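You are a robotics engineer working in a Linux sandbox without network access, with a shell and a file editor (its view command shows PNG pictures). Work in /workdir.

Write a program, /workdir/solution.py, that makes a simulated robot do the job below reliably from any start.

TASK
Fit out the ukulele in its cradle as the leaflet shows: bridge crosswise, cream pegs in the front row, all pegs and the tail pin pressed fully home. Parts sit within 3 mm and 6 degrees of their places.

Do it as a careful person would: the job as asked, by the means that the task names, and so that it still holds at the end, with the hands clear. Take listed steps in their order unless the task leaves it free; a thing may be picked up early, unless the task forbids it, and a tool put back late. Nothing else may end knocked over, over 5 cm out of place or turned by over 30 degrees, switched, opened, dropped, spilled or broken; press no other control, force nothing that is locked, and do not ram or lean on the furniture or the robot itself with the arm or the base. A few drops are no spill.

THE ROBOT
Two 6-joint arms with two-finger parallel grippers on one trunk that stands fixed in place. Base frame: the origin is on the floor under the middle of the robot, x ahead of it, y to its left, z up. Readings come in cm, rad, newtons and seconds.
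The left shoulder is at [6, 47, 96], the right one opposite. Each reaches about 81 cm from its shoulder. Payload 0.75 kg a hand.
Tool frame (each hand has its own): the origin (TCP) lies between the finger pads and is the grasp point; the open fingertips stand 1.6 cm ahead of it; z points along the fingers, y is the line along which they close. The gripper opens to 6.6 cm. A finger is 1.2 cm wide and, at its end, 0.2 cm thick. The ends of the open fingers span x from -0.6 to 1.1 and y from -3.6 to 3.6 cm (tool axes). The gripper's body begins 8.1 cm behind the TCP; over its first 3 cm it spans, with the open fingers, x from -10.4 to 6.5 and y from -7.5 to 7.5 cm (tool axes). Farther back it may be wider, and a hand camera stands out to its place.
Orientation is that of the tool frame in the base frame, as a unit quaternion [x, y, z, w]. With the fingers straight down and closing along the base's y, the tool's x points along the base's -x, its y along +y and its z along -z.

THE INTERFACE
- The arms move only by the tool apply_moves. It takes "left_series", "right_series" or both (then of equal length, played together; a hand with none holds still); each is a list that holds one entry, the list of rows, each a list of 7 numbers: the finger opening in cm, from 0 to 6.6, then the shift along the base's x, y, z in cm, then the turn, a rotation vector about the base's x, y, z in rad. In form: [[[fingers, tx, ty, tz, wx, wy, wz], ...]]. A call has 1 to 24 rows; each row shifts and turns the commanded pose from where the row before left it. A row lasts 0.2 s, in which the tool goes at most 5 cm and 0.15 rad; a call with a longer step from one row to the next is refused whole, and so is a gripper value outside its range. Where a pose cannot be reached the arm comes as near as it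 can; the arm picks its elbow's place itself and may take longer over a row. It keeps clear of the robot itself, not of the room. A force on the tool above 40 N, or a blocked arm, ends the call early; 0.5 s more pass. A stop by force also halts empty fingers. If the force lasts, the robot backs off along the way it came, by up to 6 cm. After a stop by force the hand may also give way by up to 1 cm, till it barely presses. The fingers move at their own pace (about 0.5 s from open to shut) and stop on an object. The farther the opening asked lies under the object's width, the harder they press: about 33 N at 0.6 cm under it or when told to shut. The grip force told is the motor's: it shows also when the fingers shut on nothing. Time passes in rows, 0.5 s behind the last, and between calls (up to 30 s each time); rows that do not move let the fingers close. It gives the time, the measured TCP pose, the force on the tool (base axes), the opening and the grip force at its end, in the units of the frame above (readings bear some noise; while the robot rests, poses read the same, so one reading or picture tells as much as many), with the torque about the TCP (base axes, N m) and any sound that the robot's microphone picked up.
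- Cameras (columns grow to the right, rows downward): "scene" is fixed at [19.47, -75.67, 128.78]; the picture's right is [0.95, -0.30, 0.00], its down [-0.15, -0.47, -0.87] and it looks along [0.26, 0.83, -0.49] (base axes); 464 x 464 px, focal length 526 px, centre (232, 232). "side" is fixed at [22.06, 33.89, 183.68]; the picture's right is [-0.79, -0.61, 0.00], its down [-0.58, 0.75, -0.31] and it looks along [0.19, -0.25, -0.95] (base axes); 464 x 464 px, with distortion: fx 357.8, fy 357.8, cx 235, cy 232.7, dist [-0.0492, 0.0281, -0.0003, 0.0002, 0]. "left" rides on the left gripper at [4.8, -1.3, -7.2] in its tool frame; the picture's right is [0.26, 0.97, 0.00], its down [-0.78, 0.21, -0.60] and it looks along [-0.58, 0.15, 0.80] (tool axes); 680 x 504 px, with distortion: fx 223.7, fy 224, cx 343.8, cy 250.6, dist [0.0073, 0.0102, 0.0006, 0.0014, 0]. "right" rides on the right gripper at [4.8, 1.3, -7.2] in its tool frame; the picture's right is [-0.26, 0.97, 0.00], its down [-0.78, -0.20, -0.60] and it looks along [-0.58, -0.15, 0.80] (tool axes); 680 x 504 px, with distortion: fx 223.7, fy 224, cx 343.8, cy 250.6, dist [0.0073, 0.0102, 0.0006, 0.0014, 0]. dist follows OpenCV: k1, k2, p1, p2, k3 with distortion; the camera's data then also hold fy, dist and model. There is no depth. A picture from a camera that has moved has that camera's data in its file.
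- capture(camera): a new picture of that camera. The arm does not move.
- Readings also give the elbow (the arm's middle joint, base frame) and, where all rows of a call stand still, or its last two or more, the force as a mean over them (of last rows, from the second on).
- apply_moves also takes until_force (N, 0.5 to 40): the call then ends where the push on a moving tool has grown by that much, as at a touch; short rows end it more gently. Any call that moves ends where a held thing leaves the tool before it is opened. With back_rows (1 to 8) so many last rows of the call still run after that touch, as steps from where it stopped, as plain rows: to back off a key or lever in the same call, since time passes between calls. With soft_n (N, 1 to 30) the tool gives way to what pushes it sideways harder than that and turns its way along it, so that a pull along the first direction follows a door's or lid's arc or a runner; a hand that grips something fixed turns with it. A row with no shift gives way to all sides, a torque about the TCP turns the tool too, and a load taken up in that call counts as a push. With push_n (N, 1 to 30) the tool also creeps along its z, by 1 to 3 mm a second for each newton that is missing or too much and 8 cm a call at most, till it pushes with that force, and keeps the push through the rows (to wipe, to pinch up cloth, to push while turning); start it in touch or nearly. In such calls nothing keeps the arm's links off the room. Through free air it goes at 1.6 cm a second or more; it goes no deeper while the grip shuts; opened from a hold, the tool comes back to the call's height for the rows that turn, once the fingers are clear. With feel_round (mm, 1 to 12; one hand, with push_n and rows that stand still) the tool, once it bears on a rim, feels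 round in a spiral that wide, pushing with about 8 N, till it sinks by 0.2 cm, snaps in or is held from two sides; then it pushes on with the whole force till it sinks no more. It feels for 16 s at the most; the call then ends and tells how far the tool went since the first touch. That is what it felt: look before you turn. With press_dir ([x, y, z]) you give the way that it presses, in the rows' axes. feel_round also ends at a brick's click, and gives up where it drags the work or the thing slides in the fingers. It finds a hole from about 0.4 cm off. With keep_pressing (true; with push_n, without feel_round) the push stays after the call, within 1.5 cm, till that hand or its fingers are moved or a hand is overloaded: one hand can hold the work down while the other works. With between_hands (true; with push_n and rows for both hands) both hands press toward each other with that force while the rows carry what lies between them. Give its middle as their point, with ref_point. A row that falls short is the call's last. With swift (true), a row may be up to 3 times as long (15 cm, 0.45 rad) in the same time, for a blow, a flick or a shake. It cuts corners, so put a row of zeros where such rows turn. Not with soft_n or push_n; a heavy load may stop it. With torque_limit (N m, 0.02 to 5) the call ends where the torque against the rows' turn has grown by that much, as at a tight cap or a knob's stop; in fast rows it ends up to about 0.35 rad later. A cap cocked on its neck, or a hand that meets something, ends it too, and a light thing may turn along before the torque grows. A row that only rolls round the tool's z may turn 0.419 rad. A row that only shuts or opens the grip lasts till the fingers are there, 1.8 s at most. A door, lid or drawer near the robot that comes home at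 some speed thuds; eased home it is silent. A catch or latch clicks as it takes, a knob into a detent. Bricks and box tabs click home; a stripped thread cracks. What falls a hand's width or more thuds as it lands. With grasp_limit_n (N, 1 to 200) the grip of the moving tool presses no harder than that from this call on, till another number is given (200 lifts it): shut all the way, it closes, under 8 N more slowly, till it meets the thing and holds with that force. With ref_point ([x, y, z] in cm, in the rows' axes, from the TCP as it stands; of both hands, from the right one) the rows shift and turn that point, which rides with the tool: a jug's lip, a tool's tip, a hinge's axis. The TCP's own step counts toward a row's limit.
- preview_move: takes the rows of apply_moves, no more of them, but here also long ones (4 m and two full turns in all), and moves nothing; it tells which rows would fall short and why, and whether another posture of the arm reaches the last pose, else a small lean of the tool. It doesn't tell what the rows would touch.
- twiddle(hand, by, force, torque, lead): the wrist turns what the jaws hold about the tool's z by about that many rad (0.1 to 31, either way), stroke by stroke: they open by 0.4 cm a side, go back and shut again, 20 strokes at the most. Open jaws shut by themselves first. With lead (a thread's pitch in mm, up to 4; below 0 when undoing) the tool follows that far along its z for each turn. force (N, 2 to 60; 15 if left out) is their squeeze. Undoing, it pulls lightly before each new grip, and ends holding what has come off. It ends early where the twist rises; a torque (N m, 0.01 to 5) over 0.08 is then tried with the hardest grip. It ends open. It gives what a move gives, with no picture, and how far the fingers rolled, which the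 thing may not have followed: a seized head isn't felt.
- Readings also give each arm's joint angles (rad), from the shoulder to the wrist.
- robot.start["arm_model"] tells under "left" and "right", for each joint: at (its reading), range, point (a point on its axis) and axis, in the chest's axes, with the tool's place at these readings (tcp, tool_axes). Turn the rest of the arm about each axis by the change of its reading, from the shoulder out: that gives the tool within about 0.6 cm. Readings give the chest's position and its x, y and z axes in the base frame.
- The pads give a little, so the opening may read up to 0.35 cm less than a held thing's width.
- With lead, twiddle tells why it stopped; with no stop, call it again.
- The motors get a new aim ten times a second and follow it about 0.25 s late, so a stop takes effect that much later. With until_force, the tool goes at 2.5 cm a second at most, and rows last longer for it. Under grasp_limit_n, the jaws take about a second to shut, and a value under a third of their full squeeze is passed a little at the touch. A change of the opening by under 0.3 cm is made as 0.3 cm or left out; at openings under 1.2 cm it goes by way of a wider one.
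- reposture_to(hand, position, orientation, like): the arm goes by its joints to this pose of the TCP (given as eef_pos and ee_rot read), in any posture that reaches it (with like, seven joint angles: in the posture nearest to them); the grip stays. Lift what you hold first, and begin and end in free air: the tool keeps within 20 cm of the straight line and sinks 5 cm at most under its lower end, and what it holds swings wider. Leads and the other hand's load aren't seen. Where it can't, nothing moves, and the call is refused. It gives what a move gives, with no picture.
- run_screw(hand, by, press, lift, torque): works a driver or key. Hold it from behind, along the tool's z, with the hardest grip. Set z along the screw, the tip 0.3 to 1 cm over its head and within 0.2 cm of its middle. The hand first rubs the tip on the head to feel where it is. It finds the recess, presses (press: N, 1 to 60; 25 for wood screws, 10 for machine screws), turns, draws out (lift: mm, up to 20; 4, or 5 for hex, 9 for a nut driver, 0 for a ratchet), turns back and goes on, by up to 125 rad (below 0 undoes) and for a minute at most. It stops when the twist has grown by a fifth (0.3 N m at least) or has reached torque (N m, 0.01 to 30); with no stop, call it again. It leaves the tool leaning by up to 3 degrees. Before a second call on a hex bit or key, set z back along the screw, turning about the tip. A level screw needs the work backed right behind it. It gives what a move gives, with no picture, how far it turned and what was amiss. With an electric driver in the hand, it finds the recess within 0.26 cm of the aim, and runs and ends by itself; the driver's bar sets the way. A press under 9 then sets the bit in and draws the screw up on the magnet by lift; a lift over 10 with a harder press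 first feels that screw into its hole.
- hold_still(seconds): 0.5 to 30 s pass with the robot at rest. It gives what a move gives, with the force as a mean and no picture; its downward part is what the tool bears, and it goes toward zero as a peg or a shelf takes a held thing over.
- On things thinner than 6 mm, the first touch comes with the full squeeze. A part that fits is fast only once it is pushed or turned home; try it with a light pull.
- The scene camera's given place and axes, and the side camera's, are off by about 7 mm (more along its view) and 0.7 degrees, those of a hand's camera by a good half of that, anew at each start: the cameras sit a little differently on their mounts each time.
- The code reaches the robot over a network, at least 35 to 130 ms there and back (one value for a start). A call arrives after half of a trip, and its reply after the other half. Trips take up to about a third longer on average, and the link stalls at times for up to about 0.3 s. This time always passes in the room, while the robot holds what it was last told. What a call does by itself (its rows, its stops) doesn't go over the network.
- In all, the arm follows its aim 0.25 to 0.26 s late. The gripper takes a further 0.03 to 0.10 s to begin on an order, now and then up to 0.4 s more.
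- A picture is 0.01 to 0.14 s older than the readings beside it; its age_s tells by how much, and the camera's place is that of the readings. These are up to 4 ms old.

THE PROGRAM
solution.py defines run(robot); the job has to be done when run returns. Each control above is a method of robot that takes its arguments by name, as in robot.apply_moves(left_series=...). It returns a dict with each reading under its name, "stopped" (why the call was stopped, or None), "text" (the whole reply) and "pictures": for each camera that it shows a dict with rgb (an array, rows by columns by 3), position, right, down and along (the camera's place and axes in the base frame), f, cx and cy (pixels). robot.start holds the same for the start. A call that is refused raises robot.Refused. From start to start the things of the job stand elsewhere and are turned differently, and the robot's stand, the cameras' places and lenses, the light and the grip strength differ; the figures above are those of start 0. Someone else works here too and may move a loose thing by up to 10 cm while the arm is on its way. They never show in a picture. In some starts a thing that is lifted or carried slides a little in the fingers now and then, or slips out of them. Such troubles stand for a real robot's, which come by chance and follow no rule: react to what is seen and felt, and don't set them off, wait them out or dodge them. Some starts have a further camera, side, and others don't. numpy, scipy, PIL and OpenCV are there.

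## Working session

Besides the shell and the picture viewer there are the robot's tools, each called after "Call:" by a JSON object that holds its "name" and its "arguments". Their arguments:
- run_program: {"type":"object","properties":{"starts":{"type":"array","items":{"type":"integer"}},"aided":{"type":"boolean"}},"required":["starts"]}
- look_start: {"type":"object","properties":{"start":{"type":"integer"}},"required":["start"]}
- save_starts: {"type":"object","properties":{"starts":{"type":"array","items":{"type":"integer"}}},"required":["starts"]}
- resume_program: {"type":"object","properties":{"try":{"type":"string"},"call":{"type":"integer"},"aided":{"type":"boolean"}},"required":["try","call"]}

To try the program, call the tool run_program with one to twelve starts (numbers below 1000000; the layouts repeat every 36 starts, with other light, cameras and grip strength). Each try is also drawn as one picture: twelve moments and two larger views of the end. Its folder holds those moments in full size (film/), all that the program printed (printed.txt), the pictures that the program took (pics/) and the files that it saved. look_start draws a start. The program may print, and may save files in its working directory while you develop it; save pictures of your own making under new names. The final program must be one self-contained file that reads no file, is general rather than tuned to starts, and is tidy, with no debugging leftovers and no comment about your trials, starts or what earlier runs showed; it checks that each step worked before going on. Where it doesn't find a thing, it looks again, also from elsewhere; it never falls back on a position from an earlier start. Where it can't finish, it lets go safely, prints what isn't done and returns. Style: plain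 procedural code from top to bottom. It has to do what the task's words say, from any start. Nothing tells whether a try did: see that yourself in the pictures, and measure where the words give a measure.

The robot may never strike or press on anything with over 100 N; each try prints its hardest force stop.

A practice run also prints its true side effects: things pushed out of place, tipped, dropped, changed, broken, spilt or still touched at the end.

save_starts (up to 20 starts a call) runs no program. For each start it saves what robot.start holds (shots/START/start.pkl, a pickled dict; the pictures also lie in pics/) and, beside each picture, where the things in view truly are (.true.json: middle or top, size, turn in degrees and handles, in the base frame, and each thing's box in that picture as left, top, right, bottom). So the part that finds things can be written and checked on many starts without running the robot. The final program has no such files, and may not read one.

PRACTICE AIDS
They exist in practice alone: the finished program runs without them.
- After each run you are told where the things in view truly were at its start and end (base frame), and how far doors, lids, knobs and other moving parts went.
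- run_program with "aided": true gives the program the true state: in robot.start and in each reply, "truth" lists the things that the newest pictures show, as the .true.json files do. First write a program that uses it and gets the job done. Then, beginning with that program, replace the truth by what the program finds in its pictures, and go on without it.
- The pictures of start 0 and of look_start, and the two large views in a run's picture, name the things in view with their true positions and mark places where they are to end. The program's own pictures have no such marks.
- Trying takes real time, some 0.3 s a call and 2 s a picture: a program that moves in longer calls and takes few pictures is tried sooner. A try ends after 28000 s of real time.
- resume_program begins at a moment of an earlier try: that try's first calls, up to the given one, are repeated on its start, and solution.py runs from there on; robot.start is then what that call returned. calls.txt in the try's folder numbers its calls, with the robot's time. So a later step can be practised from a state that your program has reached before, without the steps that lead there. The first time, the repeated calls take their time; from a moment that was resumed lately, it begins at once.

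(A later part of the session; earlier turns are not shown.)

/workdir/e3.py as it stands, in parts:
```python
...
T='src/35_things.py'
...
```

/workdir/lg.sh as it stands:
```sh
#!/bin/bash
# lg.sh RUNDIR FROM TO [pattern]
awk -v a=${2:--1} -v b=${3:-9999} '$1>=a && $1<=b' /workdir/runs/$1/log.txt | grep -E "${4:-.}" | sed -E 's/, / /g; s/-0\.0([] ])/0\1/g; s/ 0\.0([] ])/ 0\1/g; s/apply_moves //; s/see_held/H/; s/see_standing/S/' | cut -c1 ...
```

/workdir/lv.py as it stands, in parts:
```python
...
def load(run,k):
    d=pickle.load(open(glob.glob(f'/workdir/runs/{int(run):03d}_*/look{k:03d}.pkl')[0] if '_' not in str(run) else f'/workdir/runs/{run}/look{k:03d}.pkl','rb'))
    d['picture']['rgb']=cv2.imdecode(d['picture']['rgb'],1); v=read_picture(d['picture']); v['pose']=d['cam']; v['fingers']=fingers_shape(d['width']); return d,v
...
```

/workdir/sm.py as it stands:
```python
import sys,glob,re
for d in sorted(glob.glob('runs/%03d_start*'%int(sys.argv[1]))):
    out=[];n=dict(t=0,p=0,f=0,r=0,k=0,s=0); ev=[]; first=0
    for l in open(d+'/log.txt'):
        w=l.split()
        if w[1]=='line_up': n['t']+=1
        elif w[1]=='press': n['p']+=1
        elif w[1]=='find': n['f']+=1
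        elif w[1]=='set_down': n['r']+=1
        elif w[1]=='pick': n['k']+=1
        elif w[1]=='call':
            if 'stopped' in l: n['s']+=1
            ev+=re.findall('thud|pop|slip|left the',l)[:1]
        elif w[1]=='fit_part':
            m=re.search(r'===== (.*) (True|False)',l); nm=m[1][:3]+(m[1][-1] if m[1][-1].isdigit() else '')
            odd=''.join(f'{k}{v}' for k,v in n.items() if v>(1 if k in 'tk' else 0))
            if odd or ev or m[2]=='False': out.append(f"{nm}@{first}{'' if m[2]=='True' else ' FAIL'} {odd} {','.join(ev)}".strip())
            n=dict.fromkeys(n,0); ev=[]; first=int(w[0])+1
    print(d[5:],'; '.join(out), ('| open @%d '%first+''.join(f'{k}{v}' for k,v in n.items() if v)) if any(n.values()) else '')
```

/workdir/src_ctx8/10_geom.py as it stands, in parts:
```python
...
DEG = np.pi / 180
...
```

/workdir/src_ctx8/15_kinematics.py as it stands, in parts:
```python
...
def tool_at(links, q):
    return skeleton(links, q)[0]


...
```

Call:
{"name": "run_program", "arguments": {"starts": [13,14,16,17,18,19,23,27]}}

```text
start 13: the program ran to its end; ended at 2197 s after 1422 calls; force stops 4, the hardest at 40 N; side effects: none; picture: runs/021_start13/film.png
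truly, at the start (base frame, cm): round soundboard middle [66.3, 46.6, 74.9], turned -100.0 degrees; cream bone saddle middle [44.0, 43.5, 75.4], turned -90.0 degrees; black string nut middle [51.2, 43.3, 74.9], turned 60.0 degrees; dark fretboard middle [47.3, 1.8, 75.0], turned -100.0 degrees; shell medallion middle [52.2, 53.8, 74.7], turned -113.0 degrees; shell medallion middle [40.5, 21.6, 74.7], turned 61.0 degrees; cream tuning peg middle [42.0, -15.5, 76.3], turned -90.0 degrees; cream tuning peg middle [42.0, -20.5, 76.3], turned -90.0 degrees; cream tuning peg middle [42.0, -25.5, 76.3], turned -90.0 degrees; cream tuning peg middle [42.0, -30.5, 76.3], turned -90.0 degrees; black tuning peg middle [47.5, -15.5, 76.3], turned -90.0 degrees; black tuning peg middle [47.5, -20.5, 76.3], turned -90.0 degrees; black tuning peg middle [47.5, -25.5, 76.3], turned -90.0 degrees; black tuning peg middle [47.5, -30.5, 76.3], turned -90.0 degrees; brass tail pin middle [44.7, -35.5, 76.0], turned -90.0 degrees; ukulele body middle [61.0, 4.3, 76.9], turned -90.0 degrees
truly, at the end (base frame, cm): round soundboard middle [60.9, 22.4, 78.1], turned -89.0 degrees; cream bone saddle middle [60.9, 22.4, 79.2], turned -89.0 degrees; black string nut middle [61.1, -9.4, 78.1], turned -90.0 degrees; dark fretboard middle [61.0, 1.4, 78.2], turned -89.0 degrees; shell medallion middle [58.3, 13.9, 77.9], turned 151.0 degrees; shell medallion middle [63.7, 14.0, 77.9], turned 150.0 degrees; cream tuning peg middle [58.8, -13.0, 78.4], turned -60.0 degrees; cream tuning peg middle [58.8, -16.1, 78.4], turned -35.0 degrees; cream tuning peg middle [58.8, -19.1, 78.4], turned -11.0 degrees; cream tuning peg middle [42.0, -30.5, 76.3], turned -90.0 degrees; black tuning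 peg middle [71.7, -12.9, 74.7], turned -85.0 degrees; black tuning peg middle [63.4, -16.0, 78.4], turned -46.0 degrees; black tuning peg middle [63.4, -19.0, 78.4], turned -123.0 degrees; black tuning peg middle [63.5, -22.1, 78.4], turned 10.0 degrees; brass tail pin middle [60.8, 30.8, 78.0], turned -152.0 degrees
budget
330 looks 1422 calls 2197 s; wall 2603

start 14: the program ran to its end; ended at 1474 s after 971 calls; force stops 1, the hardest at 40 N; side effects: none; picture: runs/021_start14/film.png
truly, at the start (base frame, cm): round soundboard middle [42.6, 40.7, 74.9], turned -29.0 degrees; cream bone saddle middle [39.0, 28.5, 75.4], turned -90.0 degrees; black string nut middle [42.1, 13.4, 74.9], turned 163.0 degrees; dark fretboard middle [40.2, -8.8, 75.2], turned -98.0 degrees; shell medallion middle [33.4, 7.7, 74.7], turned -108.0 degrees; shell medallion middle [32.5, 28.7, 74.7], turned 96.0 degrees; cream tuning peg middle [37.0, -30.5, 76.3], turned -90.0 degrees; cream tuning peg middle [37.0, -35.5, 76.3], turned -90.0 degrees; cream tuning peg middle [37.0, -40.5, 76.3], turned -90.0 degrees; cream tuning peg middle [37.0, -45.5, 76.3], turned -90.0 degrees; black tuning peg middle [42.5, -30.5, 76.3], turned -90.0 degrees; black tuning peg middle [42.5, -35.5, 76.3], turned -90.0 degrees; black tuning peg middle [42.5, -40.5, 76.3], turned -90.0 degrees; black tuning peg middle [42.5, -45.5, 76.3], turned -90.0 degrees; brass tail pin middle [39.8, -50.5, 76.0], turned -90.0 degrees; ukulele body middle [56.0, -10.7, 76.9], turned -90.0 degrees
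truly, at the end (base frame, cm): round soundboard middle [56.0, 7.6, 78.1], turned -87.0 degrees; cream bone saddle middle [56.0, 7.6, 79.2], turned 93.0 degrees; black string nut middle [56.0, -24.3, 78.1], turned 90.0 degrees; dark fretboard middle [56.0, -13.5, 78.2], turned -90.0 degrees; shell medallion middle [53.3, -0.9, 77.9], turned -107.0 degrees; shell medallion middle [58.8, -0.9, 77.9], turned -59.0 degrees; cream tuning peg middle [53.6, -27.9, 78.3], turned -58.0 degrees; cream tuning peg middle [53.6, -31.0, 78.4], turned -13.0 degrees; cream tuning peg middle [53.6, -33.9, 78.4], turned 30.0 degrees; cream tuning peg middle [53.6, -37.0, 78.4], turned 31.0 degrees; black tuning peg middle [58.2, -27.9, 78.4], turned -88.0 degrees; black tuning peg middle [58.2, -30.9, 78.4], turned -29.0 degrees; black tuning peg middle [58.2, -33.9, 78.4], turned -3.0 degrees; black tuning peg middle [58.2, -37.0, 78.4], turned -151.0 degrees; brass tail pin middle [56.0, 15.9, 78.0], turned -2.0 degrees
The ukulele is fitted out.
214 looks 971 calls 1474 s; wall 1918

start 16: the program ran to its end; ended at 1559 s after 1104 calls; force stops 10, the hardest at 40 N; side effects: none; picture: runs/021_start16/film.png
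truly, at the start (base frame, cm): round soundboard middle [63.8, 42.1, 74.9], turned -91.0 degrees; cream bone saddle middle [44.0, 43.5, 75.4], turned -90.0 degrees; black string nut middle [38.6, 20.5, 74.9], turned 175.0 degrees; dark fretboard middle [42.9, 6.1, 75.2], turned -94.0 degrees; shell medallion middle [49.3, 15.1, 74.7], turned 93.0 degrees; shell medallion middle [43.5, 24.3, 74.7], turned -150.0 degrees; cream tuning peg middle [42.0, -15.5, 76.3], turned -90.0 degrees; cream tuning peg middle [42.0, -20.5, 76.3], turned -90.0 degrees; cream tuning peg middle [42.0, -25.5, 76.3], turned -90.0 degrees; cream tuning peg middle [42.0, -30.5, 76.3], turned -90.0 degrees; black tuning peg middle [47.5, -15.5, 76.3], turned -90.0 degrees; black tuning peg middle [47.5, -20.5, 76.3], turned -90.0 degrees; black tuning peg middle [47.5, -25.5, 76.3], turned -90.0 degrees; black tuning peg middle [47.5, -30.5, 76.3], turned -90.0 degrees; brass tail pin middle [44.7, -35.5, 76.0], turned -90.0 degrees; ukulele body middle [61.0, 4.3, 76.9], turned -90.0 degrees
truly, at the end (base frame, cm): round soundboard middle [61.2, 22.4, 78.1], turned -91.0 degrees; cream bone saddle middle [61.3, 22.4, 79.2], turned -91.0 degrees; black string nut middle [60.9, -9.3, 78.1], turned 89.0 degrees; dark fretboard middle [61.0, 1.4, 78.2], turned -90.0 degrees; shell medallion middle [63.9, 13.9, 77.9], turned 31.0 degrees; shell medallion middle [58.5, 14.0, 77.9], turned -89.0 degrees; cream tuning peg middle [58.6, -13.0, 78.4], turned -147.0 degrees; cream tuning peg middle [58.5, -16.0, 78.4], turned -29.0 degrees; cream tuning peg middle [58.5, -19.0, 78.4], turned -134.0 degrees; cream tuning peg middle [58.5, -22.0, 78.4], turned -1.0 degrees; black tuning peg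 middle [63.2, -13.0, 78.4], turned -46.0 degrees; black tuning peg middle [63.1, -16.0, 78.4], turned -45.0 degrees; black tuning peg middle [63.1, -19.0, 78.4], turned -155.0 degrees; black tuning peg middle [63.1, -22.1, 78.4], turned -27.0 degrees; brass tail pin middle [61.2, 30.8, 78.0], turned 140.0 degrees
The ukulele is fitted out.
234 looks 1104 calls 1559 s; wall 2060

start 17: the program ran to its end; ended at 1067 s after 678 calls; force stops 0; side effects: none; picture: runs/021_start17/film.png
truly, at the start (base frame, cm): round soundboard middle [63.8, 37.8, 74.9], turned 22.0 degrees; cream bone saddle middle [39.0, 28.5, 75.4], turned -90.0 degrees; black string nut middle [44.9, 17.2, 74.9], turned -156.0 degrees; dark fretboard middle [37.8, -3.9, 75.1], turned -86.0 degrees; shell medallion middle [44.2, 39.1, 74.7], turned -13.0 degrees; shell medallion middle [44.0, -6.0, 74.7], turned 60.0 degrees; cream tuning peg middle [37.0, -30.5, 76.3], turned -90.0 degrees; cream tuning peg middle [37.0, -35.5, 76.3], turned -90.0 degrees; cream tuning peg middle [37.0, -40.5, 76.3], turned -90.0 degrees; cream tuning peg middle [37.0, -45.5, 76.3], turned -90.0 degrees; black tuning peg middle [42.5, -30.5, 76.3], turned -90.0 degrees; black tuning peg middle [42.5, -35.5, 76.3], turned -90.0 degrees; black tuning peg middle [42.5, -40.5, 76.3], turned -90.0 degrees; black tuning peg middle [42.5, -45.5, 76.3], turned -90.0 degrees; brass tail pin middle [39.7, -50.5, 76.0], turned -90.0 degrees; ukulele body middle [56.0, -10.7, 76.9], turned -90.0 degrees
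truly, at the end (base frame, cm): round soundboard middle [56.0, 7.4, 78.1], turned 90.0 degrees; cream bone saddle middle [56.0, 7.4, 79.2], turned 90.0 degrees; black string nut middle [56.0, -24.4, 78.1], turned 90.0 degrees; dark fretboard middle [56.0, -13.7, 78.2], turned -90.0 degrees; shell medallion middle [53.3, -1.1, 77.9], turned -121.0 degrees; shell medallion middle [58.7, -1.0, 77.9], turned 136.0 degrees; cream tuning peg middle [53.7, -28.1, 78.4], turned 29.0 degrees; cream tuning peg middle [53.7, -31.1, 78.4], turned 45.0 degrees; cream tuning peg middle [53.7, -34.1, 78.4], turned -121.0 degrees; cream tuning peg middle [53.6, -37.0, 78.4], turned -107.0 degrees; black tuning peg middle [58.3, -28.1, 78.4], turned -107.0 degrees; black tuning peg middle [58.3, -31.0, 78.4], turned -91.0 degrees; black tuning peg middle [58.3, -34.1, 78.4], turned -106.0 degrees; black tuning peg middle [58.3, -37.1, 78.4], turned 32.0 degrees; brass tail pin middle [56.0, 15.8, 78.0], turned -165.0 degrees
The ukulele is fitted out.
158 looks 678 calls 1067 s; wall 1407

start 18: the program ran to its end; ended at 1022 s after 642 calls; force stops 0; side effects: none; picture: runs/021_start18/film.png
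truly, at the start (base frame, cm): round soundboard middle [65.8, 28.6, 74.9], turned -107.0 degrees; cream bone saddle middle [39.0, 28.5, 75.4], turned -90.0 degrees; black string nut middle [46.7, 23.1, 74.9], turned 160.0 degrees; dark fretboard middle [38.4, -13.1, 75.1], turned -88.0 degrees; shell medallion middle [41.1, 11.7, 74.7], turned 62.0 degrees; shell medallion middle [39.5, 38.0, 74.7], turned 94.0 degrees; cream tuning peg middle [37.0, -30.5, 76.3], turned -90.0 degrees; cream tuning peg middle [37.0, -35.5, 76.3], turned -90.0 degrees; cream tuning peg middle [37.0, -40.5, 76.3], turned -90.0 degrees; cream tuning peg middle [37.0, -45.5, 76.3], turned -90.0 degrees; black tuning peg middle [42.5, -30.5, 76.3], turned -90.0 degrees; black tuning peg middle [42.5, -35.5, 76.3], turned -90.0 degrees; black tuning peg middle [42.5, -40.5, 76.3], turned -90.0 degrees; black tuning peg middle [42.5, -45.5, 76.3], turned -90.0 degrees; brass tail pin middle [39.7, -50.5, 76.0], turned -90.0 degrees; ukulele body middle [56.0, -10.7, 76.9], turned -90.0 degrees
truly, at the end (base frame, cm): round soundboard middle [55.9, 7.4, 78.1], turned -91.0 degrees; cream bone saddle middle [55.9, 7.4, 79.2], turned 89.0 degrees; black string nut middle [56.0, -24.4, 78.1], turned 90.0 degrees; dark fretboard middle [55.9, -13.6, 78.2], turned -90.0 degrees; shell medallion middle [58.6, -1.1, 77.9], turned -32.0 degrees; shell medallion middle [53.2, -1.1, 77.9], turned 151.0 degrees; cream tuning peg middle [53.7, -28.1, 78.4], turned -75.0 degrees; cream tuning peg middle [53.7, -31.1, 78.4], turned -150.0 degrees; cream tuning peg middle [53.7, -34.1, 78.4], turned 30.0 degrees; cream tuning peg middle [53.8, -37.1, 78.4], turned -136.0 degrees; black tuning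 peg middle [58.3, -28.0, 78.4], turned 151.0 degrees; black tuning peg middle [58.3, -31.0, 78.4], turned 179.0 degrees; black tuning peg middle [58.3, -34.0, 78.4], turned -73.0 degrees; black tuning peg middle [58.3, -37.1, 78.4], turned -166.0 degrees; brass tail pin middle [55.9, 15.8, 78.0], turned -4.0 degrees
The ukulele is fitted out.
161 looks 642 calls 1022 s; wall 1374

start 19: the program ran to its end; ended at 1832 s after 936 calls; force stops 0; side effects: none; picture: runs/021_start19/film.png
truly, at the start (base frame, cm): round soundboard middle [69.0, 31.6, 74.9], turned -84.0 degrees; cream bone saddle middle [39.0, 28.5, 75.4], turned -90.0 degrees; black string nut middle [48.4, 19.9, 74.9], turned 90.0 degrees; dark fretboard middle [39.2, -8.3, 75.2], turned -67.0 degrees; shell medallion middle [38.5, 11.8, 74.7], turned -110.0 degrees; shell medallion middle [36.4, 5.8, 74.7], turned -59.0 degrees; cream tuning peg middle [37.0, -30.5, 76.3], turned -90.0 degrees; cream tuning peg middle [37.0, -35.5, 76.3], turned -90.0 degrees; cream tuning peg middle [37.0, -40.5, 76.3], turned -90.0 degrees; cream tuning peg middle [37.0, -45.5, 76.3], turned -90.0 degrees; black tuning peg middle [42.5, -30.5, 76.3], turned -90.0 degrees; black tuning peg middle [42.5, -35.5, 76.3], turned -90.0 degrees; black tuning peg middle [42.5, -40.5, 76.3], turned -90.0 degrees; black tuning peg middle [42.5, -45.5, 76.3], turned -90.0 degrees; brass tail pin middle [39.7, -50.5, 76.0], turned -90.0 degrees; ukulele body middle [56.0, -10.7, 76.9], turned -90.0 degrees
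truly, at the end (base frame, cm): round soundboard middle [56.2, 7.5, 78.1], turned -90.0 degrees; cream bone saddle middle [56.2, 7.5, 79.3], turned 90.0 degrees; black string nut middle [55.9, -24.3, 78.1], turned -91.0 degrees; dark fretboard middle [56.0, -13.5, 78.2], turned -90.0 degrees; shell medallion middle [53.4, -0.9, 77.9], turned -121.0 degrees; shell medallion middle [58.8, -0.9, 77.9], turned -118.0 degrees; cream tuning peg middle [53.6, -27.9, 78.4], turned 1.0 degrees; cream tuning peg middle [53.5, -30.9, 78.4], turned 13.0 degrees; cream tuning peg middle [53.5, -33.9, 78.4], turned 29.0 degrees; cream tuning peg middle [53.5, -36.9, 78.4], turned 30.0 degrees; black tuning peg middle [58.2, -28.0, 78.4], turned 2.0 degrees; black tuning peg middle [58.2, -30.9, 78.4], turned 0.0 degrees; black tuning peg middle [58.1, -34.0, 78.4], turned 14.0 degrees; black tuning peg middle [58.1, -37.0, 78.4], turned -121.0 degrees; brass tail pin middle [56.2, 15.9, 78.0], turned -77.0 degrees
Not done: nut
252 looks 936 calls 1832 s; wall 2069

start 23: the program ran to its end; ended at 1290 s after 775 calls; force stops 0; side effects: none; picture: runs/021_start23/film.png
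truly, at the start (base frame, cm): round soundboard middle [66.5, 45.1, 74.9], turned -33.0 degrees; cream bone saddle middle [44.0, 43.5, 75.4], turned -90.0 degrees; black string nut middle [47.4, 50.6, 74.9], turned -1.0 degrees; dark fretboard middle [43.2, 6.3, 75.2], turned -82.0 degrees; shell medallion middle [45.3, 30.2, 74.7], turned -36.0 degrees; shell medallion middle [44.6, -9.8, 74.7], turned -68.0 degrees; cream tuning peg middle [42.0, -15.5, 76.3], turned -90.0 degrees; cream tuning peg middle [42.0, -20.5, 76.3], turned -90.0 degrees; cream tuning peg middle [42.0, -25.5, 76.3], turned -90.0 degrees; cream tuning peg middle [42.0, -30.5, 76.3], turned -90.0 degrees; black tuning peg middle [47.5, -15.5, 76.3], turned -90.0 degrees; black tuning peg middle [47.5, -20.5, 76.3], turned -90.0 degrees; black tuning peg middle [47.5, -25.5, 76.3], turned -90.0 degrees; black tuning peg middle [47.5, -30.5, 76.3], turned -90.0 degrees; brass tail pin middle [44.7, -35.5, 76.0], turned -90.0 degrees; ukulele body middle [61.0, 4.3, 76.9], turned -90.0 degrees
truly, at the end (base frame, cm): round soundboard middle [61.2, 22.5, 78.1], turned -90.0 degrees; cream bone saddle middle [61.2, 22.5, 79.2], turned 90.0 degrees; black string nut middle [60.9, -9.4, 78.1], turned 90.0 degrees; dark fretboard middle [61.0, 1.4, 78.2], turned -90.0 degrees; shell medallion middle [58.5, 13.9, 77.9], turned 15.0 degrees; shell medallion middle [63.8, 13.9, 77.9], turned -45.0 degrees; cream tuning peg middle [58.6, -13.1, 78.4], turned -46.0 degrees; cream tuning peg middle [58.6, -16.1, 78.4], turned -133.0 degrees; cream tuning peg middle [58.5, -19.1, 78.4], turned -119.0 degrees; cream tuning peg middle [58.6, -22.1, 78.4], turned -17.0 degrees; black tuning peg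 middle [63.2, -13.1, 78.4], turned -46.0 degrees; black tuning peg middle [63.2, -16.1, 78.4], turned -44.0 degrees; black tuning peg middle [63.1, -19.1, 78.4], turned -119.0 degrees; black tuning peg middle [63.1, -22.1, 78.4], turned -121.0 degrees; brass tail pin middle [61.2, 30.8, 78.0], turned -71.0 degrees
The ukulele is fitted out.
203 looks 775 calls 1290 s; wall 1713

start 27: the program ran to its end; ended at 1016 s after 633 calls; force stops 2, the hardest at 40 N; side effects: none; picture: runs/021_start27/film.png
truly, at the start (base frame, cm): round soundboard middle [62.6, 39.1, 74.9], turned -132.0 degrees; cream bone saddle middle [44.0, 38.5, 75.4], turned -90.0 degrees; black string nut middle [37.2, 29.7, 74.9], turned -23.0 degrees; dark fretboard middle [43.2, 2.0, 75.2], turned -111.0 degrees; shell medallion middle [47.9, 22.8, 74.7], turned -126.0 degrees; shell medallion middle [50.9, 46.7, 74.7], turned 142.0 degrees; cream tuning peg middle [42.0, -20.5, 76.3], turned -90.0 degrees; cream tuning peg middle [42.0, -25.5, 76.3], turned -90.0 degrees; cream tuning peg middle [42.0, -30.5, 76.3], turned -90.0 degrees; cream tuning peg middle [42.0, -35.5, 76.3], turned -90.0 degrees; black tuning peg middle [47.5, -20.5, 76.3], turned -90.0 degrees; black tuning peg middle [47.5, -25.5, 76.3], turned -90.0 degrees; black tuning peg middle [47.5, -30.5, 76.3], turned -90.0 degrees; black tuning peg middle [47.5, -35.5, 76.3], turned -90.0 degrees; brass tail pin middle [44.7, -40.5, 76.0], turned -90.0 degrees; ukulele body middle [61.0, -0.7, 76.9], turned -90.0 degrees
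truly, at the end (base frame, cm): round soundboard middle [61.2, 17.4, 78.1], turned -91.0 degrees; cream bone saddle middle [61.2, 17.4, 79.2], turned 89.0 degrees; black string nut middle [60.9, -14.4, 78.1], turned -90.0 degrees; dark fretboard middle [61.0, -3.6, 78.2], turned -90.0 degrees; shell medallion middle [63.9, 8.9, 77.9], turned -43.0 degrees; shell medallion middle [58.5, 8.9, 77.9], turned -180.0 degrees; cream tuning peg middle [58.5, -18.1, 78.4], turned -16.0 degrees; cream tuning peg middle [58.5, -21.1, 78.4], turned -134.0 degrees; cream tuning peg middle [58.5, -24.1, 78.4], turned -138.0 degrees; cream tuning peg middle [58.5, -27.0, 78.4], turned -137.0 degrees; black tuning peg middle [63.2, -18.1, 78.4], turned -44.0 degrees; black tuning peg middle [63.1, -21.1, 78.4], turned -16.0 degrees; black tuning peg middle [63.1, -24.1, 78.4], turned -14.0 degrees; black tuning peg middle [63.1, -27.2, 78.4], turned 14.0 degrees; brass tail pin middle [61.2, 25.7, 78.0], turned -62.0 degrees
The ukulele is fitted out.
169 looks 633 calls 1016 s; wall 1385
```

```bash
cd /workdir && python3 sm.py 21
```

```text
021_start13 fre@14 t23f2r2k5s1 left the; nut@106 r1k2; sad@122 t2; tai@133 p3r1k2; bla1@174 FAIL f1; bla3@232 p2s1; cre2@265 p4s3 | open @295 k1
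021_start14 fre@16 t4; sad@39 t2; tai@52 r1k2; med1@68 t11f5r1k7s2 left the; bla2@140 p1; cre1@169 p2; cre2@184 p1 
021_start16 fre@14 t11r1k2; nut@50 t5r1k2s3; tai@84 r2k4 thud; bla1@124 p5s2; bla3@157 p1; bla4@169 t2p4s4; cre2@201 p1s1; cre3@213 p1 
021_start17 sou@0 t3; nut@26 r1k2; tai@51 r1k2; cre4@146 p1 
021_start18 nut@22 r1k3; tai@48 p2r1k2; cre2@131 p1 
021_start19 fre@14 f1k2; nut@32 FAIL t3f6r1k12s1 left the; sad@101 t2; tai@112 r1k2; med1@128 t3f8k9; bla1@172 p1; bla3@193 p1; cre1@214 p1 
021_start23 sou@0 f1k2s1 left the; nut@28 t2f1r1k2; sad@49 f1; tai@72 p2r1k2; bla2@119 p1; bla4@140 p3; cre1@158 p1; cre2@170 p1; cre3@182 p1 
021_start27 nut@22 r1k2; tai@47 p1r1k2; med1@66 t2s2; cre1@121 p1; cre2@133 p2; cre4@157 p1 
```

```bash
cd /workdir && ./lg.sh 021_start13 174 186 | grep -v sink; echo; ./lg.sh 021_start13 14 106 'pick|enter|set_down|find|call|line_up' | cut -c1-130
```

```text
174 S True [47.43 -15.65 74.39] cre 0.69/52 cre 0.69/51 bla 0.82/46
175 S True [47.48 -15.71 74.37] cre 0.38/32 cre 0.65/41 bla 0.97/58
176 H -15.06 +6.12 h -1.07 -1.05 r +2.3 +0.8 0 F [-1 -1 -10] w 1.43 [1.89 -0.02 3.95] uku 0.22/25 uku 0.72/108 bla 0.93/59
176 pick black peg 1 True right cost 0.44 w 1.6 tilt 29.92 False
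177 H -0.23 -0.60 h +5.13 +5.17 r -2.9 -2.2 0 F [-24 -16 -1] w 1.43 [1.88 -0.03 3.98] uku 0.94/260 bla 0.99/64
178 H +0.12 -0.18 h +1.52 +1.53 r 0 +0.2 0 F [5 3 6] w 1.43 [1.88 -0.03 4.0] uku 0.93/370 bla 0.92/49
179 H +0.16 -0.01 h +0.62 +0.63 r -0.1 +0.6 0 F [-1 -1 6] w 1.43 [1.88 -0.03 4.01] uku 0.90/361 bla 0.79/41 bla 0.78/42
179 line_up 2 +0.16 -0.01 h +0.62 +0.63 r -0.1 +0.6 -0.0
180 H +0.03 -0.01 h -0.52 -0.51 r -0.2 +0.9 0 F [16 10 6] w 1.43 [1.88 -0.03 4.01] uku 0.88/359 bla 0.76/39 bla 0.81/41
180 enter ----- black peg 1 True 7
181 H -0.22 +0.01 h +0.00 +0.02 r -1.4 +1.3 +0.0 F [20 13 2] w 1.43 [1.88 -0.03 4.02] uku 0.89/372 bla 0.69/38 bla 0.76/40
181 push_in 4 -0.05 -0.05 h -0.52 -0.52 r +0.5 -0.2 -0.0
182 inspect black peg 1 False proud 0.2 -0.01 -0.01 h -1.15 -1.15 r 0 0 0 uku 0.96/317 bla 0.11/7 bla 0.19/12
183 inspect black peg 1 False proud 0.2 -0.01 -0.01 h -1.15 -1.15 r 0 0 0 uku 0.95/217 bla 0.00/0 bla 0.00/0
184 inspect black peg 1 False proud 0.2 -0.01 -0.01 h -1.15 -1.15 r 0 0 0 uku 0.85/286 bla 0.00/0 bla 0.00/0
185 inspect black peg 1 False proud 0.2 -0.01 -0.01 h -1.15 -1.15 r 0 0 0 uku 0.89/318 bla 0.11/5 bla 0.28/13
186 inspect black peg 1 False proud 0.2 -0.01 -0.01 h -1.15 -1.15 r 0 0 0 uku 0.95/290 bla 0.00/0 bla 0.00/0

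16 pick fretboard True left cost 7.27 w 4.2 tilt 29.46 False
17 call 61 {'stopped': 'stopped in row 7 (left hand): the held thing left the tool; the commanded pose is now the measured one' 's
18 find fretboard True [59.45 1.45 77.89] 1.83
21 pick fretboard True right cost 10.29 w 4.2 tilt 39.34 False
25 line_up 9 +0.25 -0.14 h +0.40 +0.56 r -7.0 -6.8 -0.4
27 line_up 2 +0.33 -0.03 h +0.82 +0.83 r -6.7 -7.5 -0.3
30 line_up 5 +0.20 +0.09 h +0.68 +0.69 r -6.6 -7.5 +0.0
32 line_up 2 +0.29 -0.03 h +0.81 +0.85 r -6.4 -7.5 -0.2
34 line_up 2 +0.25 -0.06 h +0.78 +0.81 r -6.4 -7.5 +0.0
36 line_up 2 +0.35 -0.17 h +0.78 +0.83 r -6.7 -7.3 -0.1
38 line_up 2 +0.28 -0.01 h +0.60 +0.60 r -6.7 -7.7 -0.2
45 line_up 30 +0.66 -0.06 h +3.00 +3.14 r -7.3 -9.3 +0.1
52 line_up 31 +0.92 -0.21 h +2.93 +3.07 r -7.1 -8.9 -0.2
56 line_up 13 +0.14 +0.24 h +0.84 +0.85 r -6.5 -7.3 +0.1
57 enter ----- fretboard False 261
60 set_down False [59.45 1.46 77.9] [59.46 1.61 78.72] 1.27 fre 0.57/57 fre 0.23/81 fre 0.37/123
63 pick fretboard False right cost 12.48 w 4.2 tilt 39.35 False
65 find fretboard True [55.7 0.92 76.32] 17.73
68 pick fretboard True left cost 6.71 w 4.2 tilt 39.18 False
71 line_up 5 +0.36 +0.02 h +0.96 +0.97 r +6.7 -7.9 +0.2
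73 line_up 3 +0.15 +0.04 h +0.69 +0.71 r +6.2 -7.7 +0.2
75 line_up 3 +0.16 -0.19 h +0.61 +0.67 r +6.5 -7.5 -0.1
77 line_up 5 +0.08 +0.11 h +0.82 +0.84 r +6.6 -7.8 -0.0
79 line_up 4 +0.02 -0.11 h +0.64 +0.70 r +6.5 -7.4 -0.2
81 line_up 3 +0.28 -0.02 h +0.84 +0.90 r +6.7 -7.7 +0.0
83 line_up 6 -0.03 -0.11 h +0.63 +0.64 r +6.5 -7.9 -0.3
85 line_up 3 +0.18 -0.10 h +0.70 +0.75 r +6.3 -8.0 +0.1
87 line_up 4 +0.09 -0.06 h +0.82 +0.84 r +6.4 -8.0 -0.4
89 line_up 3 +0.05 -0.16 h +0.69 +0.74 r +6.3 -8.0 -0.4
90 enter ----- fretboard False 164
93 set_down True [55.63 0.91 76.45] [55.25 1.01 76.13] 15.07 uku 0.97/358 fre 0.81/423 fre 0.81/423
96 pick fretboard True left cost 6.6 w 4.2 tilt 39.21 False
99 line_up 4 +0.10 +0.07 h +0.62 +0.68 r +6.6 -7.6 +0.1
101 line_up 3 +0.00 -0.06 h +0.77 +0.81 r +6.4 -8.0 -0.0
103 line_up 4 +0.19 -0.03 h +0.56 +0.63 r +6.6 -7.5 +0.0
104 enter ----- fretboard True 56
105 fit_part ===== fretboard True 603 calls; now 651 t 880.2 cpu 111.16 wall 1122.91
```

```bash
cd /workdir && ./lg.sh 021_start13 179 181 | cut -c1-140; cat lv.py | head -40; rm -f v/a.png; python3 lv.py 021_start13 179 180 181 182 raw r=70 c="black peg 1" n=4 s=380
```

```text
179 H +0.16 -0.01 h +0.62 +0.63 r -0.1 +0.6 0 F [-1 -1 6] w 1.43 [1.88 -0.03 4.01] uku 0.90/361 bla 0.79/41 bla 0.78/42
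179 line_up 2 +0.16 -0.01 h +0.62 +0.63 r -0.1 +0.6 -0.0
179 sink 0.31 -0.01 +0.02 h -0.14 -0.14 r -0.3 +0.8 +0.0 [-12 -8 2]
179 sink 0.2 -0.06 +0.00 h -0.29 -0.28 r -0.1 +0.9 0 [10 7 5]
179 sink 0.2 -0.06 +0.00 h -0.31 -0.30 r -0.1 +0.9 0 [2 0 5]
179 sink 0.35 -0.02 -0.02 h -0.48 -0.48 r -0.3 +0.7 +0.0 [16 10 6]
180 H +0.03 -0.01 h -0.52 -0.51 r -0.2 +0.9 0 F [16 10 6] w 1.43 [1.88 -0.03 4.01] uku 0.88/359 bla 0.76/39 bla 0.81/41
180 enter ----- black peg 1 True 7
181 H -0.22 +0.01 h +0.00 +0.02 r -1.4 +1.3 +0.0 F [20 13 2] w 1.43 [1.88 -0.03 4.02] uku 0.89/372 bla 0.69/38 bla 0.76/40
181 push_in 4 -0.05 -0.05 h -0.52 -0.52 r +0.5 -0.2 -0.0
"""lv.py RUN looks... [r=radius px] [c=thing to centre on] [raw] [full]"""
from eng import *
def load(run,k):
    d=pickle.load(open(glob.glob(f'/workdir/runs/{int(run):03d}_*/look{k:03d}.pkl')[0] if '_' not in str(run) else f'/workdir/runs/{run}/look{k:03d}.pkl','rb'))
    d['picture']['rgb']=cv2.imdecode(d['picture']['rgb'],1); v=read_picture(d['picture']); v['pose']=d['cam']; v['fingers']=fingers_shape(d['width']); return d,v
def kind(n): return n if n in KINDS else n[:-2]
def placed(d,key='after'): return [(KINDS[kind(n)]['form'],T) for n,T in d[key].items() if kind(n) in KINDS]
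if __name__=='__main__':
    o=dict(a.split('=') for a in sys.argv[2:] if '=' in a); ims=[]; ks=[int(a) for a in sys.argv[2:] if a.isdigit()]
    for k in ks:
        d,v=load(sys.argv[1],k); A=d['after'][d['hand']]; r=int(o.get('r',45)); sc=1 if 'full' in sys.argv else max(2,int(240/r))
        im=draw(v,[] if 'raw' in sys.argv else placed(d)+[(v['fingers'],A)],sc=sc,gamma=float(o.get('g',0.8)))
        P=d['after'][o['c'].replace('_',' ')][:3,3] if 'c' in o else carry(A,[0.6,0,3])
        ims.append(im[::-1,::-1] if 'full' in sys.argv else cropat(v,im,P,r,sc,int(o.get('s',380))))
    mont(ims,int(o.get('n',3 if 'full' in sys.argv else 5)),'/workdir/v/a.png',0.85 if 'full' in sys.argv else 1,ks)
```

View /workdir/v/a.png

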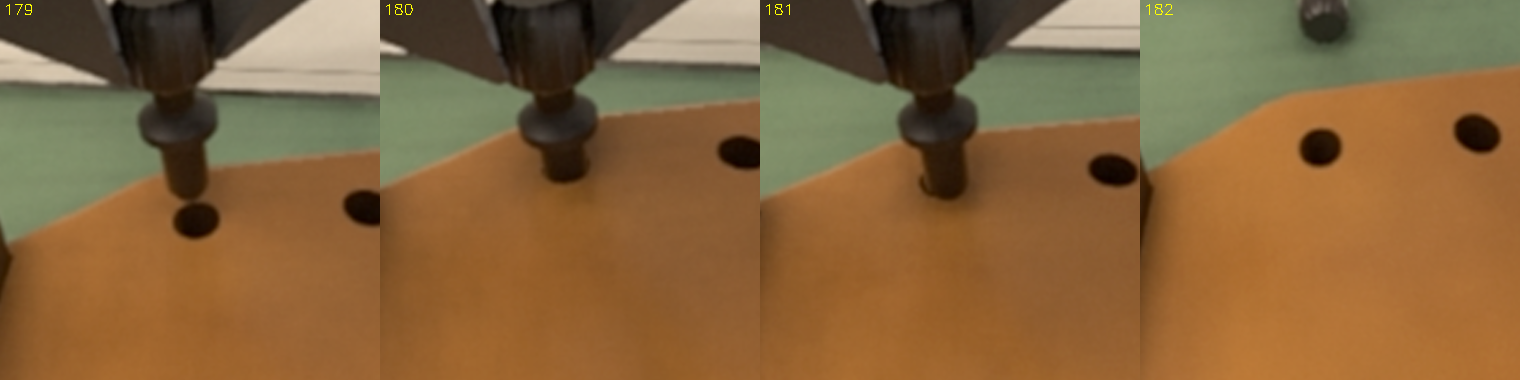

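```bash
cd /workdir && cat > t30.py <<'EOF'
from eng import *
run=sys.argv[1]; a,b=int(sys.argv[2]),int(sys.argv[3])
M=pickle.load(open(f'runs/{run}/moves.pkl','rb')); S=pickle.load(open(f'runs/{run}/sends.pkl','rb'))
L={m['hand']:m['links'] for m in M}
for lk,h,aim,q,n in S:
    if a<=lk-1<=b: print('send',lk-1,n,'tcp',tool_at(L[h],q)[:3,3].round(2),'aim-q',((aim-q)/DEG).round(2),'q',(q/DEG).round(2))
for m in M:
    if a<=m['look']-1<=b and not m['free']:
        print('move',m['look']-1,m['newtons'],m['ran'],'lags',(m['lags']/DEG).T.round(2).tolist()); print(((m['path']-m['q0'])/DEG).round(2))
EOF
python3 t30.py 021_start13 179 181
```

```text
send 179 2 tcp [ 63.21 -13.53  82.97] aim-q [ 0.01 -0.41 -0.49  0.18  0.12  0.  ] q [ 32.87  55.62  48.88 -11.29  48.8   28.99]
send 179 2 tcp [ 63.19 -13.58  82.83] aim-q [ 0.06 -0.21 -0.67  0.05  0.26 -0.01] q [ 32.81  55.66  49.05 -11.16  48.66  28.99]
send 179 2 tcp [ 63.19 -13.58  82.81] aim-q [ 0.05 -0.2  -0.66  0.05  0.15  0.  ] q [ 32.81  55.68  49.05 -11.16  48.65  28.99]
send 179 2 tcp [ 63.21 -13.58  82.63] aim-q [ 0.03 -0.1  -0.99  0.28  0.58 -0.09] q [ 32.83  55.72  49.38 -11.39  48.1   29.11]
send 180 7 tcp [ 62.91 -13.8   82.11] aim-q [-0.08 -1.49 -0.34  0.33  0.18 -0.17] q [ 32.86  54.77  52.46 -12.1   45.57  30.42]
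send 181 9 tcp [ 63.44 -13.97  81.91] aim-q [ 0.09  2.49  1.26  0.73  1.24 -0.05] q [ 32.09  54.35  54.36 -11.    41.69  30.83]
send 181 10 tcp [ 63.11 -14.    81.57] aim-q [-0.03  2.49  0.83  0.61  1.31 -0.22] q [ 32.21  54.34  54.8  -10.88  42.01  31.  ]
send 181 3 tcp [ 63.07 -14.    81.57] aim-q [-0.02 -1.51 -1.13  0.12  0.44  0.  ] q [ 32.21  54.08  55.38 -10.89  41.41  30.88]
send 181 3 tcp [ 63.01 -14.05  81.44] aim-q [-0.01 -1.5  -1.36  0.12  0.54  0.  ] q [ 32.19  54.08  55.61 -10.88  41.31  30.88]
send 181 9 tcp [ 63.04 -13.96  85.16] aim-q [-0.03 -2.87 -1.29  0.19  0.54 -0.55] q [32.2  50.91 54.52 -9.91 45.   29.91]
move 180 7 True lags [[-0.03, -1.34, -0.54, 0.11, -0.16, -0.11], [0.12, 1.07, 0.44, 0.23, 0.2, 0.28]]
[[ 0.   -0.05  0.27 -0.06 -0.3   0.09]
 [ 0.   -0.18  0.89 -0.19 -1.01  0.31]
 [-0.   -0.31  1.62 -0.35 -1.85  0.56]
 [-0.   -0.42  2.22 -0.47 -2.55  0.77]
 [-0.   -0.46  2.47 -0.53 -2.85  0.85]]
move 181 14 True lags [[-0.03, -1.34, -0.54, 0.11, -0.16, -0.11], [0.12, 1.07, 0.44, 0.23, 0.2, 0.28]]
[[-0.03  0.01  0.12  0.05 -0.22  0.01]
 [-0.1   0.05  0.44  0.18 -0.79  0.03]
 [-0.19  0.1   0.86  0.36 -1.56  0.05]
 [-0.29  0.16  1.31  0.56 -2.4   0.08]
 [-0.38  0.23  1.71  0.74 -3.16  0.11]
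 [-0.45  0.29  1.99  0.88 -3.72  0.13]
 [-0.48  0.31  2.1   0.93 -3.94  0.13]]
move 181 0 True lags [[-0.03, -1.34, -0.54, 0.11, -0.16, -0.11], [0.12, 1.07, 0.44, 0.23, 0.2, 0.28]]
[[0. 0. 0. 0. 0. 0.]]
move 181 0 True lags [[-0.03, -1.34, -0.54, 0.11, -0.16, -0.11], [0.12, 1.07, 0.44, 0.23, 0.2, 0.28]]
[[ 0.   -0.17 -0.05  0.04  0.22 -0.06]
 [ 0.   -0.61 -0.19  0.15  0.79 -0.21]
 [ 0.01 -1.2  -0.42  0.31  1.59 -0.42]
 [ 0.01 -1.81 -0.71  0.48  2.48 -0.66]
 [ 0.   -2.34 -1.03  0.65  3.32 -0.89]
 [ 0.   -2.72 -1.29  0.77  3.95 -1.06]
 [-0.   -2.86 -1.4   0.82  4.19 -1.13]]
```

```bash
cd /workdir && ./lg.sh 021_start13 16 19 | grep -v sink | cut -c1-150; ./lg.sh 021_start13 69 76 | cut -c1-125; ./lg.sh 021_start13 77 105 'see_held' | cut -c1-125 | awk 'NR%1==0' | grep -v "h +0\.[5-9]"
```

```text
16 H -11.07 -8.61 h -1.59 -0.89 r -2.8 -1.5 -9.4 F [14 -9 -9] w 4.1 [-6.44 0.08 6.15] uku 0.89/159 fre 0.64/125 fre 0.66/128
16 pick fretboard True left cost 7.27 w 4.2 tilt 29.46 False
17 H -3.69 -3.01 h +0.96 +1.69 r +7.6 -4.2 -0.5 F [-17 10 2] w 4.1 [-6.26 0.05 6.47] uku 0.96/305 fre 0.57/108 fre 0.65/192
17 call 61 {'stopped': 'stopped in row 7 (left hand): the held thing left the tool; the commanded pose is now the measured one' 'stopped in row 7 (lef
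17 H +0.02 -0.24 h +2.18 +2.18 r +6.3 -7.6 -0.4 F [1 0 0] w 0 [-6.26 0.05 6.47] 
18 find fretboard True [59.45 1.45 77.89] 1.83
19 S True [59.44 1.46 77.91] uku 0.92/333 fre 0.79/283 fre 0.79/283
69 H -3.55 -2.75 h +1.75 +1.90 r +7.3 -7.7 0 F [20 -10 -7] w 4.1 [-5.46 0.07 7.02] uku 0.95/314 fre 0.64/105 fre 0.65/105
70 H -0.29 -0.16 h +2.04 +2.15 r +5.9 -7.8 +0.1 F [-24 11 2] w 4.1 [-5.45 0.06 7.03] uku 0.84/337 fre 0.58/98 fre 0.62/138
71 H +0.36 +0.02 h +0.96 +0.97 r +6.7 -7.9 +0.2 F [-16 9 3] w 4.08 [-5.42 0.06 7.06] uku 0.83/335 fre 0.54/92 fre 0.53/125
71 line_up 5 +0.36 +0.02 h +0.96 +0.97 r +6.7 -7.9 +0.2
71 sink 0.48 +0.38 +0.09 h +0.74 +0.79 r +6.8 -7.9 +0.1 [-16 8 3]
71 sink 0.37 +0.07 -0.08 h +0.07 +0.20 r +6.5 -7.0 -0.3 [-25 11 3]
71 sink 0.2 +0.00 +0.05 h -0.37 -0.25 r +6.1 -6.6 +0.0 [-19 8 4]
71 sink 0.2 -0.00 +0.04 h -0.38 -0.28 r +6.1 -6.7 0 [-3 2 5]
71 sink 0.35 -0.00 +0.08 h -0.50 -0.41 r +6.1 -6.8 +0.1 [-7 3 5]
71 sink 0.2 +0.00 +0.10 h -0.52 -0.41 r +6.0 -6.5 +0.2 [-10 5 5]
72 H +0.20 -0.31 h -0.36 -0.36 r +5.5 -6.7 -0.1 F [-10 5 5] w 4.08 [-5.79 0.03 7.24] uku 0.82/328 fre 0.47/84 fre 0.56/138
73 H +0.15 +0.04 h +0.69 +0.71 r +6.2 -7.7 +0.2 F [28 -13 -8] w 4.08 [-5.79 0.03 7.25] uku 0.85/312 fre 0.57/141 fre 0.57/122
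73 line_up 3 +0.15 +0.04 h +0.69 +0.71 r +6.2 -7.7 +0.2
73 sink 0.34 -0.00 +0.05 h +0.33 +0.37 r +6.4 -7.5 -0.1 [5 -2 4]
73 sink 0.2 -0.04 +0.02 h +0.21 +0.22 r +6.2 -7.4 -0.1 [-12 5 6]
73 sink 0.2 -0.01 +0.04 h +0.11 +0.14 r +6.2 -7.3 +0.1 [-10 5 6]
73 sink 0.2 -0.01 +0.05 h +0.11 +0.12 r +6.1 -7.3 +0.2 [-5 1 4]
73 sink 0.35 -0.04 +0.03 h +0.10 +0.11 r +5.9 -7.2 +0.2 [6 -3 4]
73 sink 0.5 -0.16 -0.02 h +0.00 +0.01 r +5.9 -7.1 -0.1 [-22 10 6]
73 sink 0.2 -0.15 -0.04 h +0.01 +0.01 r +5.9 -7.2 -0.3 [11 -4 5]
73 sink 0.35 -0.11 -0.02 h -0.00 +0.01 r +5.7 -7.0 +0.0 [2 1 7]
73 sink 0.5 -0.08 -0.01 h -0.00 +0.02 r +5.7 -7.1 +0.1 [9 -2 9]
73 sink 0.65 -0.05 -0.02 h +0.01 +0.06 r +5.7 -7.1 +0.1 [2 0 9]
73 sink 0.5 -0.03 -0.02 h +0.01 +0.06 r +5.7 -7.2 +0.1 [-10 5 8]
73 sink 0.65 -0.03 -0.02 h +0.02 +0.07 r +5.7 -7.2 +0.1 [-12 5 10]
73 sink 0.5 -0.00 -0.03 h +0.02 +0.07 r +5.9 -7.5 -0.1 [-1 2 9]
73 sink 0.65 +0.04 -0.02 h -0.03 +0.07 r +5.8 -7.7 0 [13 -5 10]
73 sink 0.5 +0.06 -0.00 h -0.04 +0.06 r +5.8 -7.7 +0.0 [1 0 9]
73 sink 0.4 +0.06 -0.00 h -0.04 +0.06 r +5.8 -7.7 +0.0 [0 0 7]
74 H +0.39 -0.56 h +0.08 +0.57 r +5.3 -9.8 +0.2 F [0 0 7] w 4.08 [-6.49 0.06 7.44] uku 0.90/378 fre 0.50/163 fre 0.73/142
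75 H +0.16 -0.19 h +0.61 +0.67 r +6.5 -7.5 -0.1 F [-25 10 3] w 4.08 [-6.5 0.06 7.45] uku 0.87/351 fre 0.64/132 fre 0.80/137
75 line_up 3 +0.16 -0.19 h +0.61 +0.67 r +6.5 -7.5 -0.1
75 sink 0.3 +0.21 -0.02 h +0.65 +0.71 r +6.5 -7.5 -0.2 [-25 10 3]
75 sink 0.35 +0.10 +0.04 h +0.09 +0.22 r +6.4 -6.9 -0.1 [-21 9 3]
75 sink 0.2 +0.14 +0.10 h +0.05 +0.17 r +6.3 -6.8 +0.2 [-8 3 3]
75 sink 0.35 +0.08 +0.03 h -0.08 +0.03 r +6.1 -6.7 +0.3 [-14 6 4]
75 sink 0.2 -0.08 -0.05 h -0.11 +0.01 r +6.0 -6.5 0 [-6 3 2]
75 sink 0.35 -0.09 -0.06 h -0.12 -0.01 r +6.0 -6.5 -0.1 [-4 1 3]
75 sink 0.4 +0.06 -0.04 h -0.12 -0.00 r +6.3 -6.8 -0.1 [-9 5 6]
75 sink 0.4 +0.09 -0.04 h -0.11 -0.00 r +6.4 -7.0 -0.2 [1 0 6]
75 sink 0.4 +0.10 -0.05 h -0.12 -0.01 r +6.4 -7.0 -0.2 [0 0 6]
76 H +0.08 -0.11 h +0.04 +0.05 r +5.8 -7.0 0 F [0 0 6] w 4.1 [-6.55 0.06 7.4] uku 0.92/472 fre 0.83/168
78 H -0.28 +0.15 h +0.06 +0.84 r +2.3 -8.2 -0.6 F [-7 4 8] w 4.1 [-6.79 0.02 6.76] uku 0.93/540 fre 0.39/73 fre 0.81/156
80 H -0.07 -0.17 h +0.04 +0.06 r +5.5 -6.7 +0.2 F [-3 3 6] w 4.1 [-6.81 0.02 6.72] uku 0.91/428 fre 0.72/146 fre 0.74/154
82 H -0.11 -0.02 h +0.07 +0.99 r +2.7 -9.8 -0.7 F [-13 8 7] w 4.1 [-7.08 0.02 6.06] uku 0.91/436 fre 0.58/96 fre 0.72/134
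84 H -0.03 -0.02 h +0.03 +0.22 r +5.2 -7.6 +0.3 F [17 -7 8] w 4.1 [-7.12 0.02 5.99] uku 0.91/403 fre 0.65/120 fre 0.68/123
86 H -0.16 -0.24 h -0.03 +0.37 r +4.1 -7.7 +0.1 F [-12 7 7] w 4.1 [-7.27 0.03 5.68] uku 0.89/394 fre 0.65/129 fre 0.69/140
88 H +0.05 +0.10 h -0.30 -0.04 r +5.3 -8.3 -0.3 F [17 -7 11] w 4.1 [-7.26 -0.01 5.53] uku 0.86/391 fre 0.56/148 fre 0.57/219
90 H -0.44 -0.10 h -0.18 +1.61 r +2.7 -15.9 -0.3 F [20 -10 6] w 4.1 [-7.72 0.04 4.43] uku 0.93/470 fre 0.54/146 fre 0.61/266
91 H -4.36 -3.77 h -0.43 +1.90 r +14.2 -2.7 -12.5 F [4 -1 5] w 4.1 [-7.42 0 4.22] uku 0.92/363 fre 0.51/245 fre 0.69/431
92 H -4.12 -3.90 h -2.52 -0.08 r +16.1 -4.7 -13.0 F [3 -2 2] w 4.1 [-7.41 0 4.21] uku 0.98/365 fre 0.70/439 fre 0.76/458
96 H -4.82 -3.92 h -1.29 +1.20 r +14.3 -1.6 -13.2 F [-1 0 -7] w 4.1 [-5.43 -0.05 7.16] uku 0.93/358 fre 0.59/141 fre 0.61/139
97 H -3.76 -2.71 h +1.53 +1.67 r +6.8 -7.2 +0.4 F [20 -10 -6] w 4.1 [-5.45 -0.06 7.14] uku 0.94/293 fre 0.57/145 fre 0.56/143
98 H -0.18 -0.36 h +1.79 +1.84 r +5.9 -7.5 -0.5 F [-24 12 2] w 4.1 [-5.44 -0.08 7.14] uku 0.79/334 fre 0.61/152 fre 0.60/142
100 H +0.01 -0.09 h -0.23 -0.23 r +6.2 -7.6 -0.3 F [-9 5 3] w 4.1 [-5.49 -0.08 7.1] uku 0.81/317 fre 0.60/146 fre 0.61/145
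102 H -0.04 -0.05 h -0.34 -0.26 r +6.0 -7.8 -0.1 F [-5 2 5] w 4.1 [-5.56 -0.06 7.01] uku 0.86/339 fre 0.56/141 fre 0.61/153
104 H +0.01 -0.12 h -0.34 -0.30 r +5.9 -7.5 -0.1 F [-8 6 5] w 4.1 [-5.64 -0.05 6.94] uku 0.81/318 fre 0.59/173 fre 0.62/186
```

```bash
cd /workdir && rm -f v/a.png; python3 lv.py 021_start13 71 72 104 full n=3
```

```text
(no output)
```

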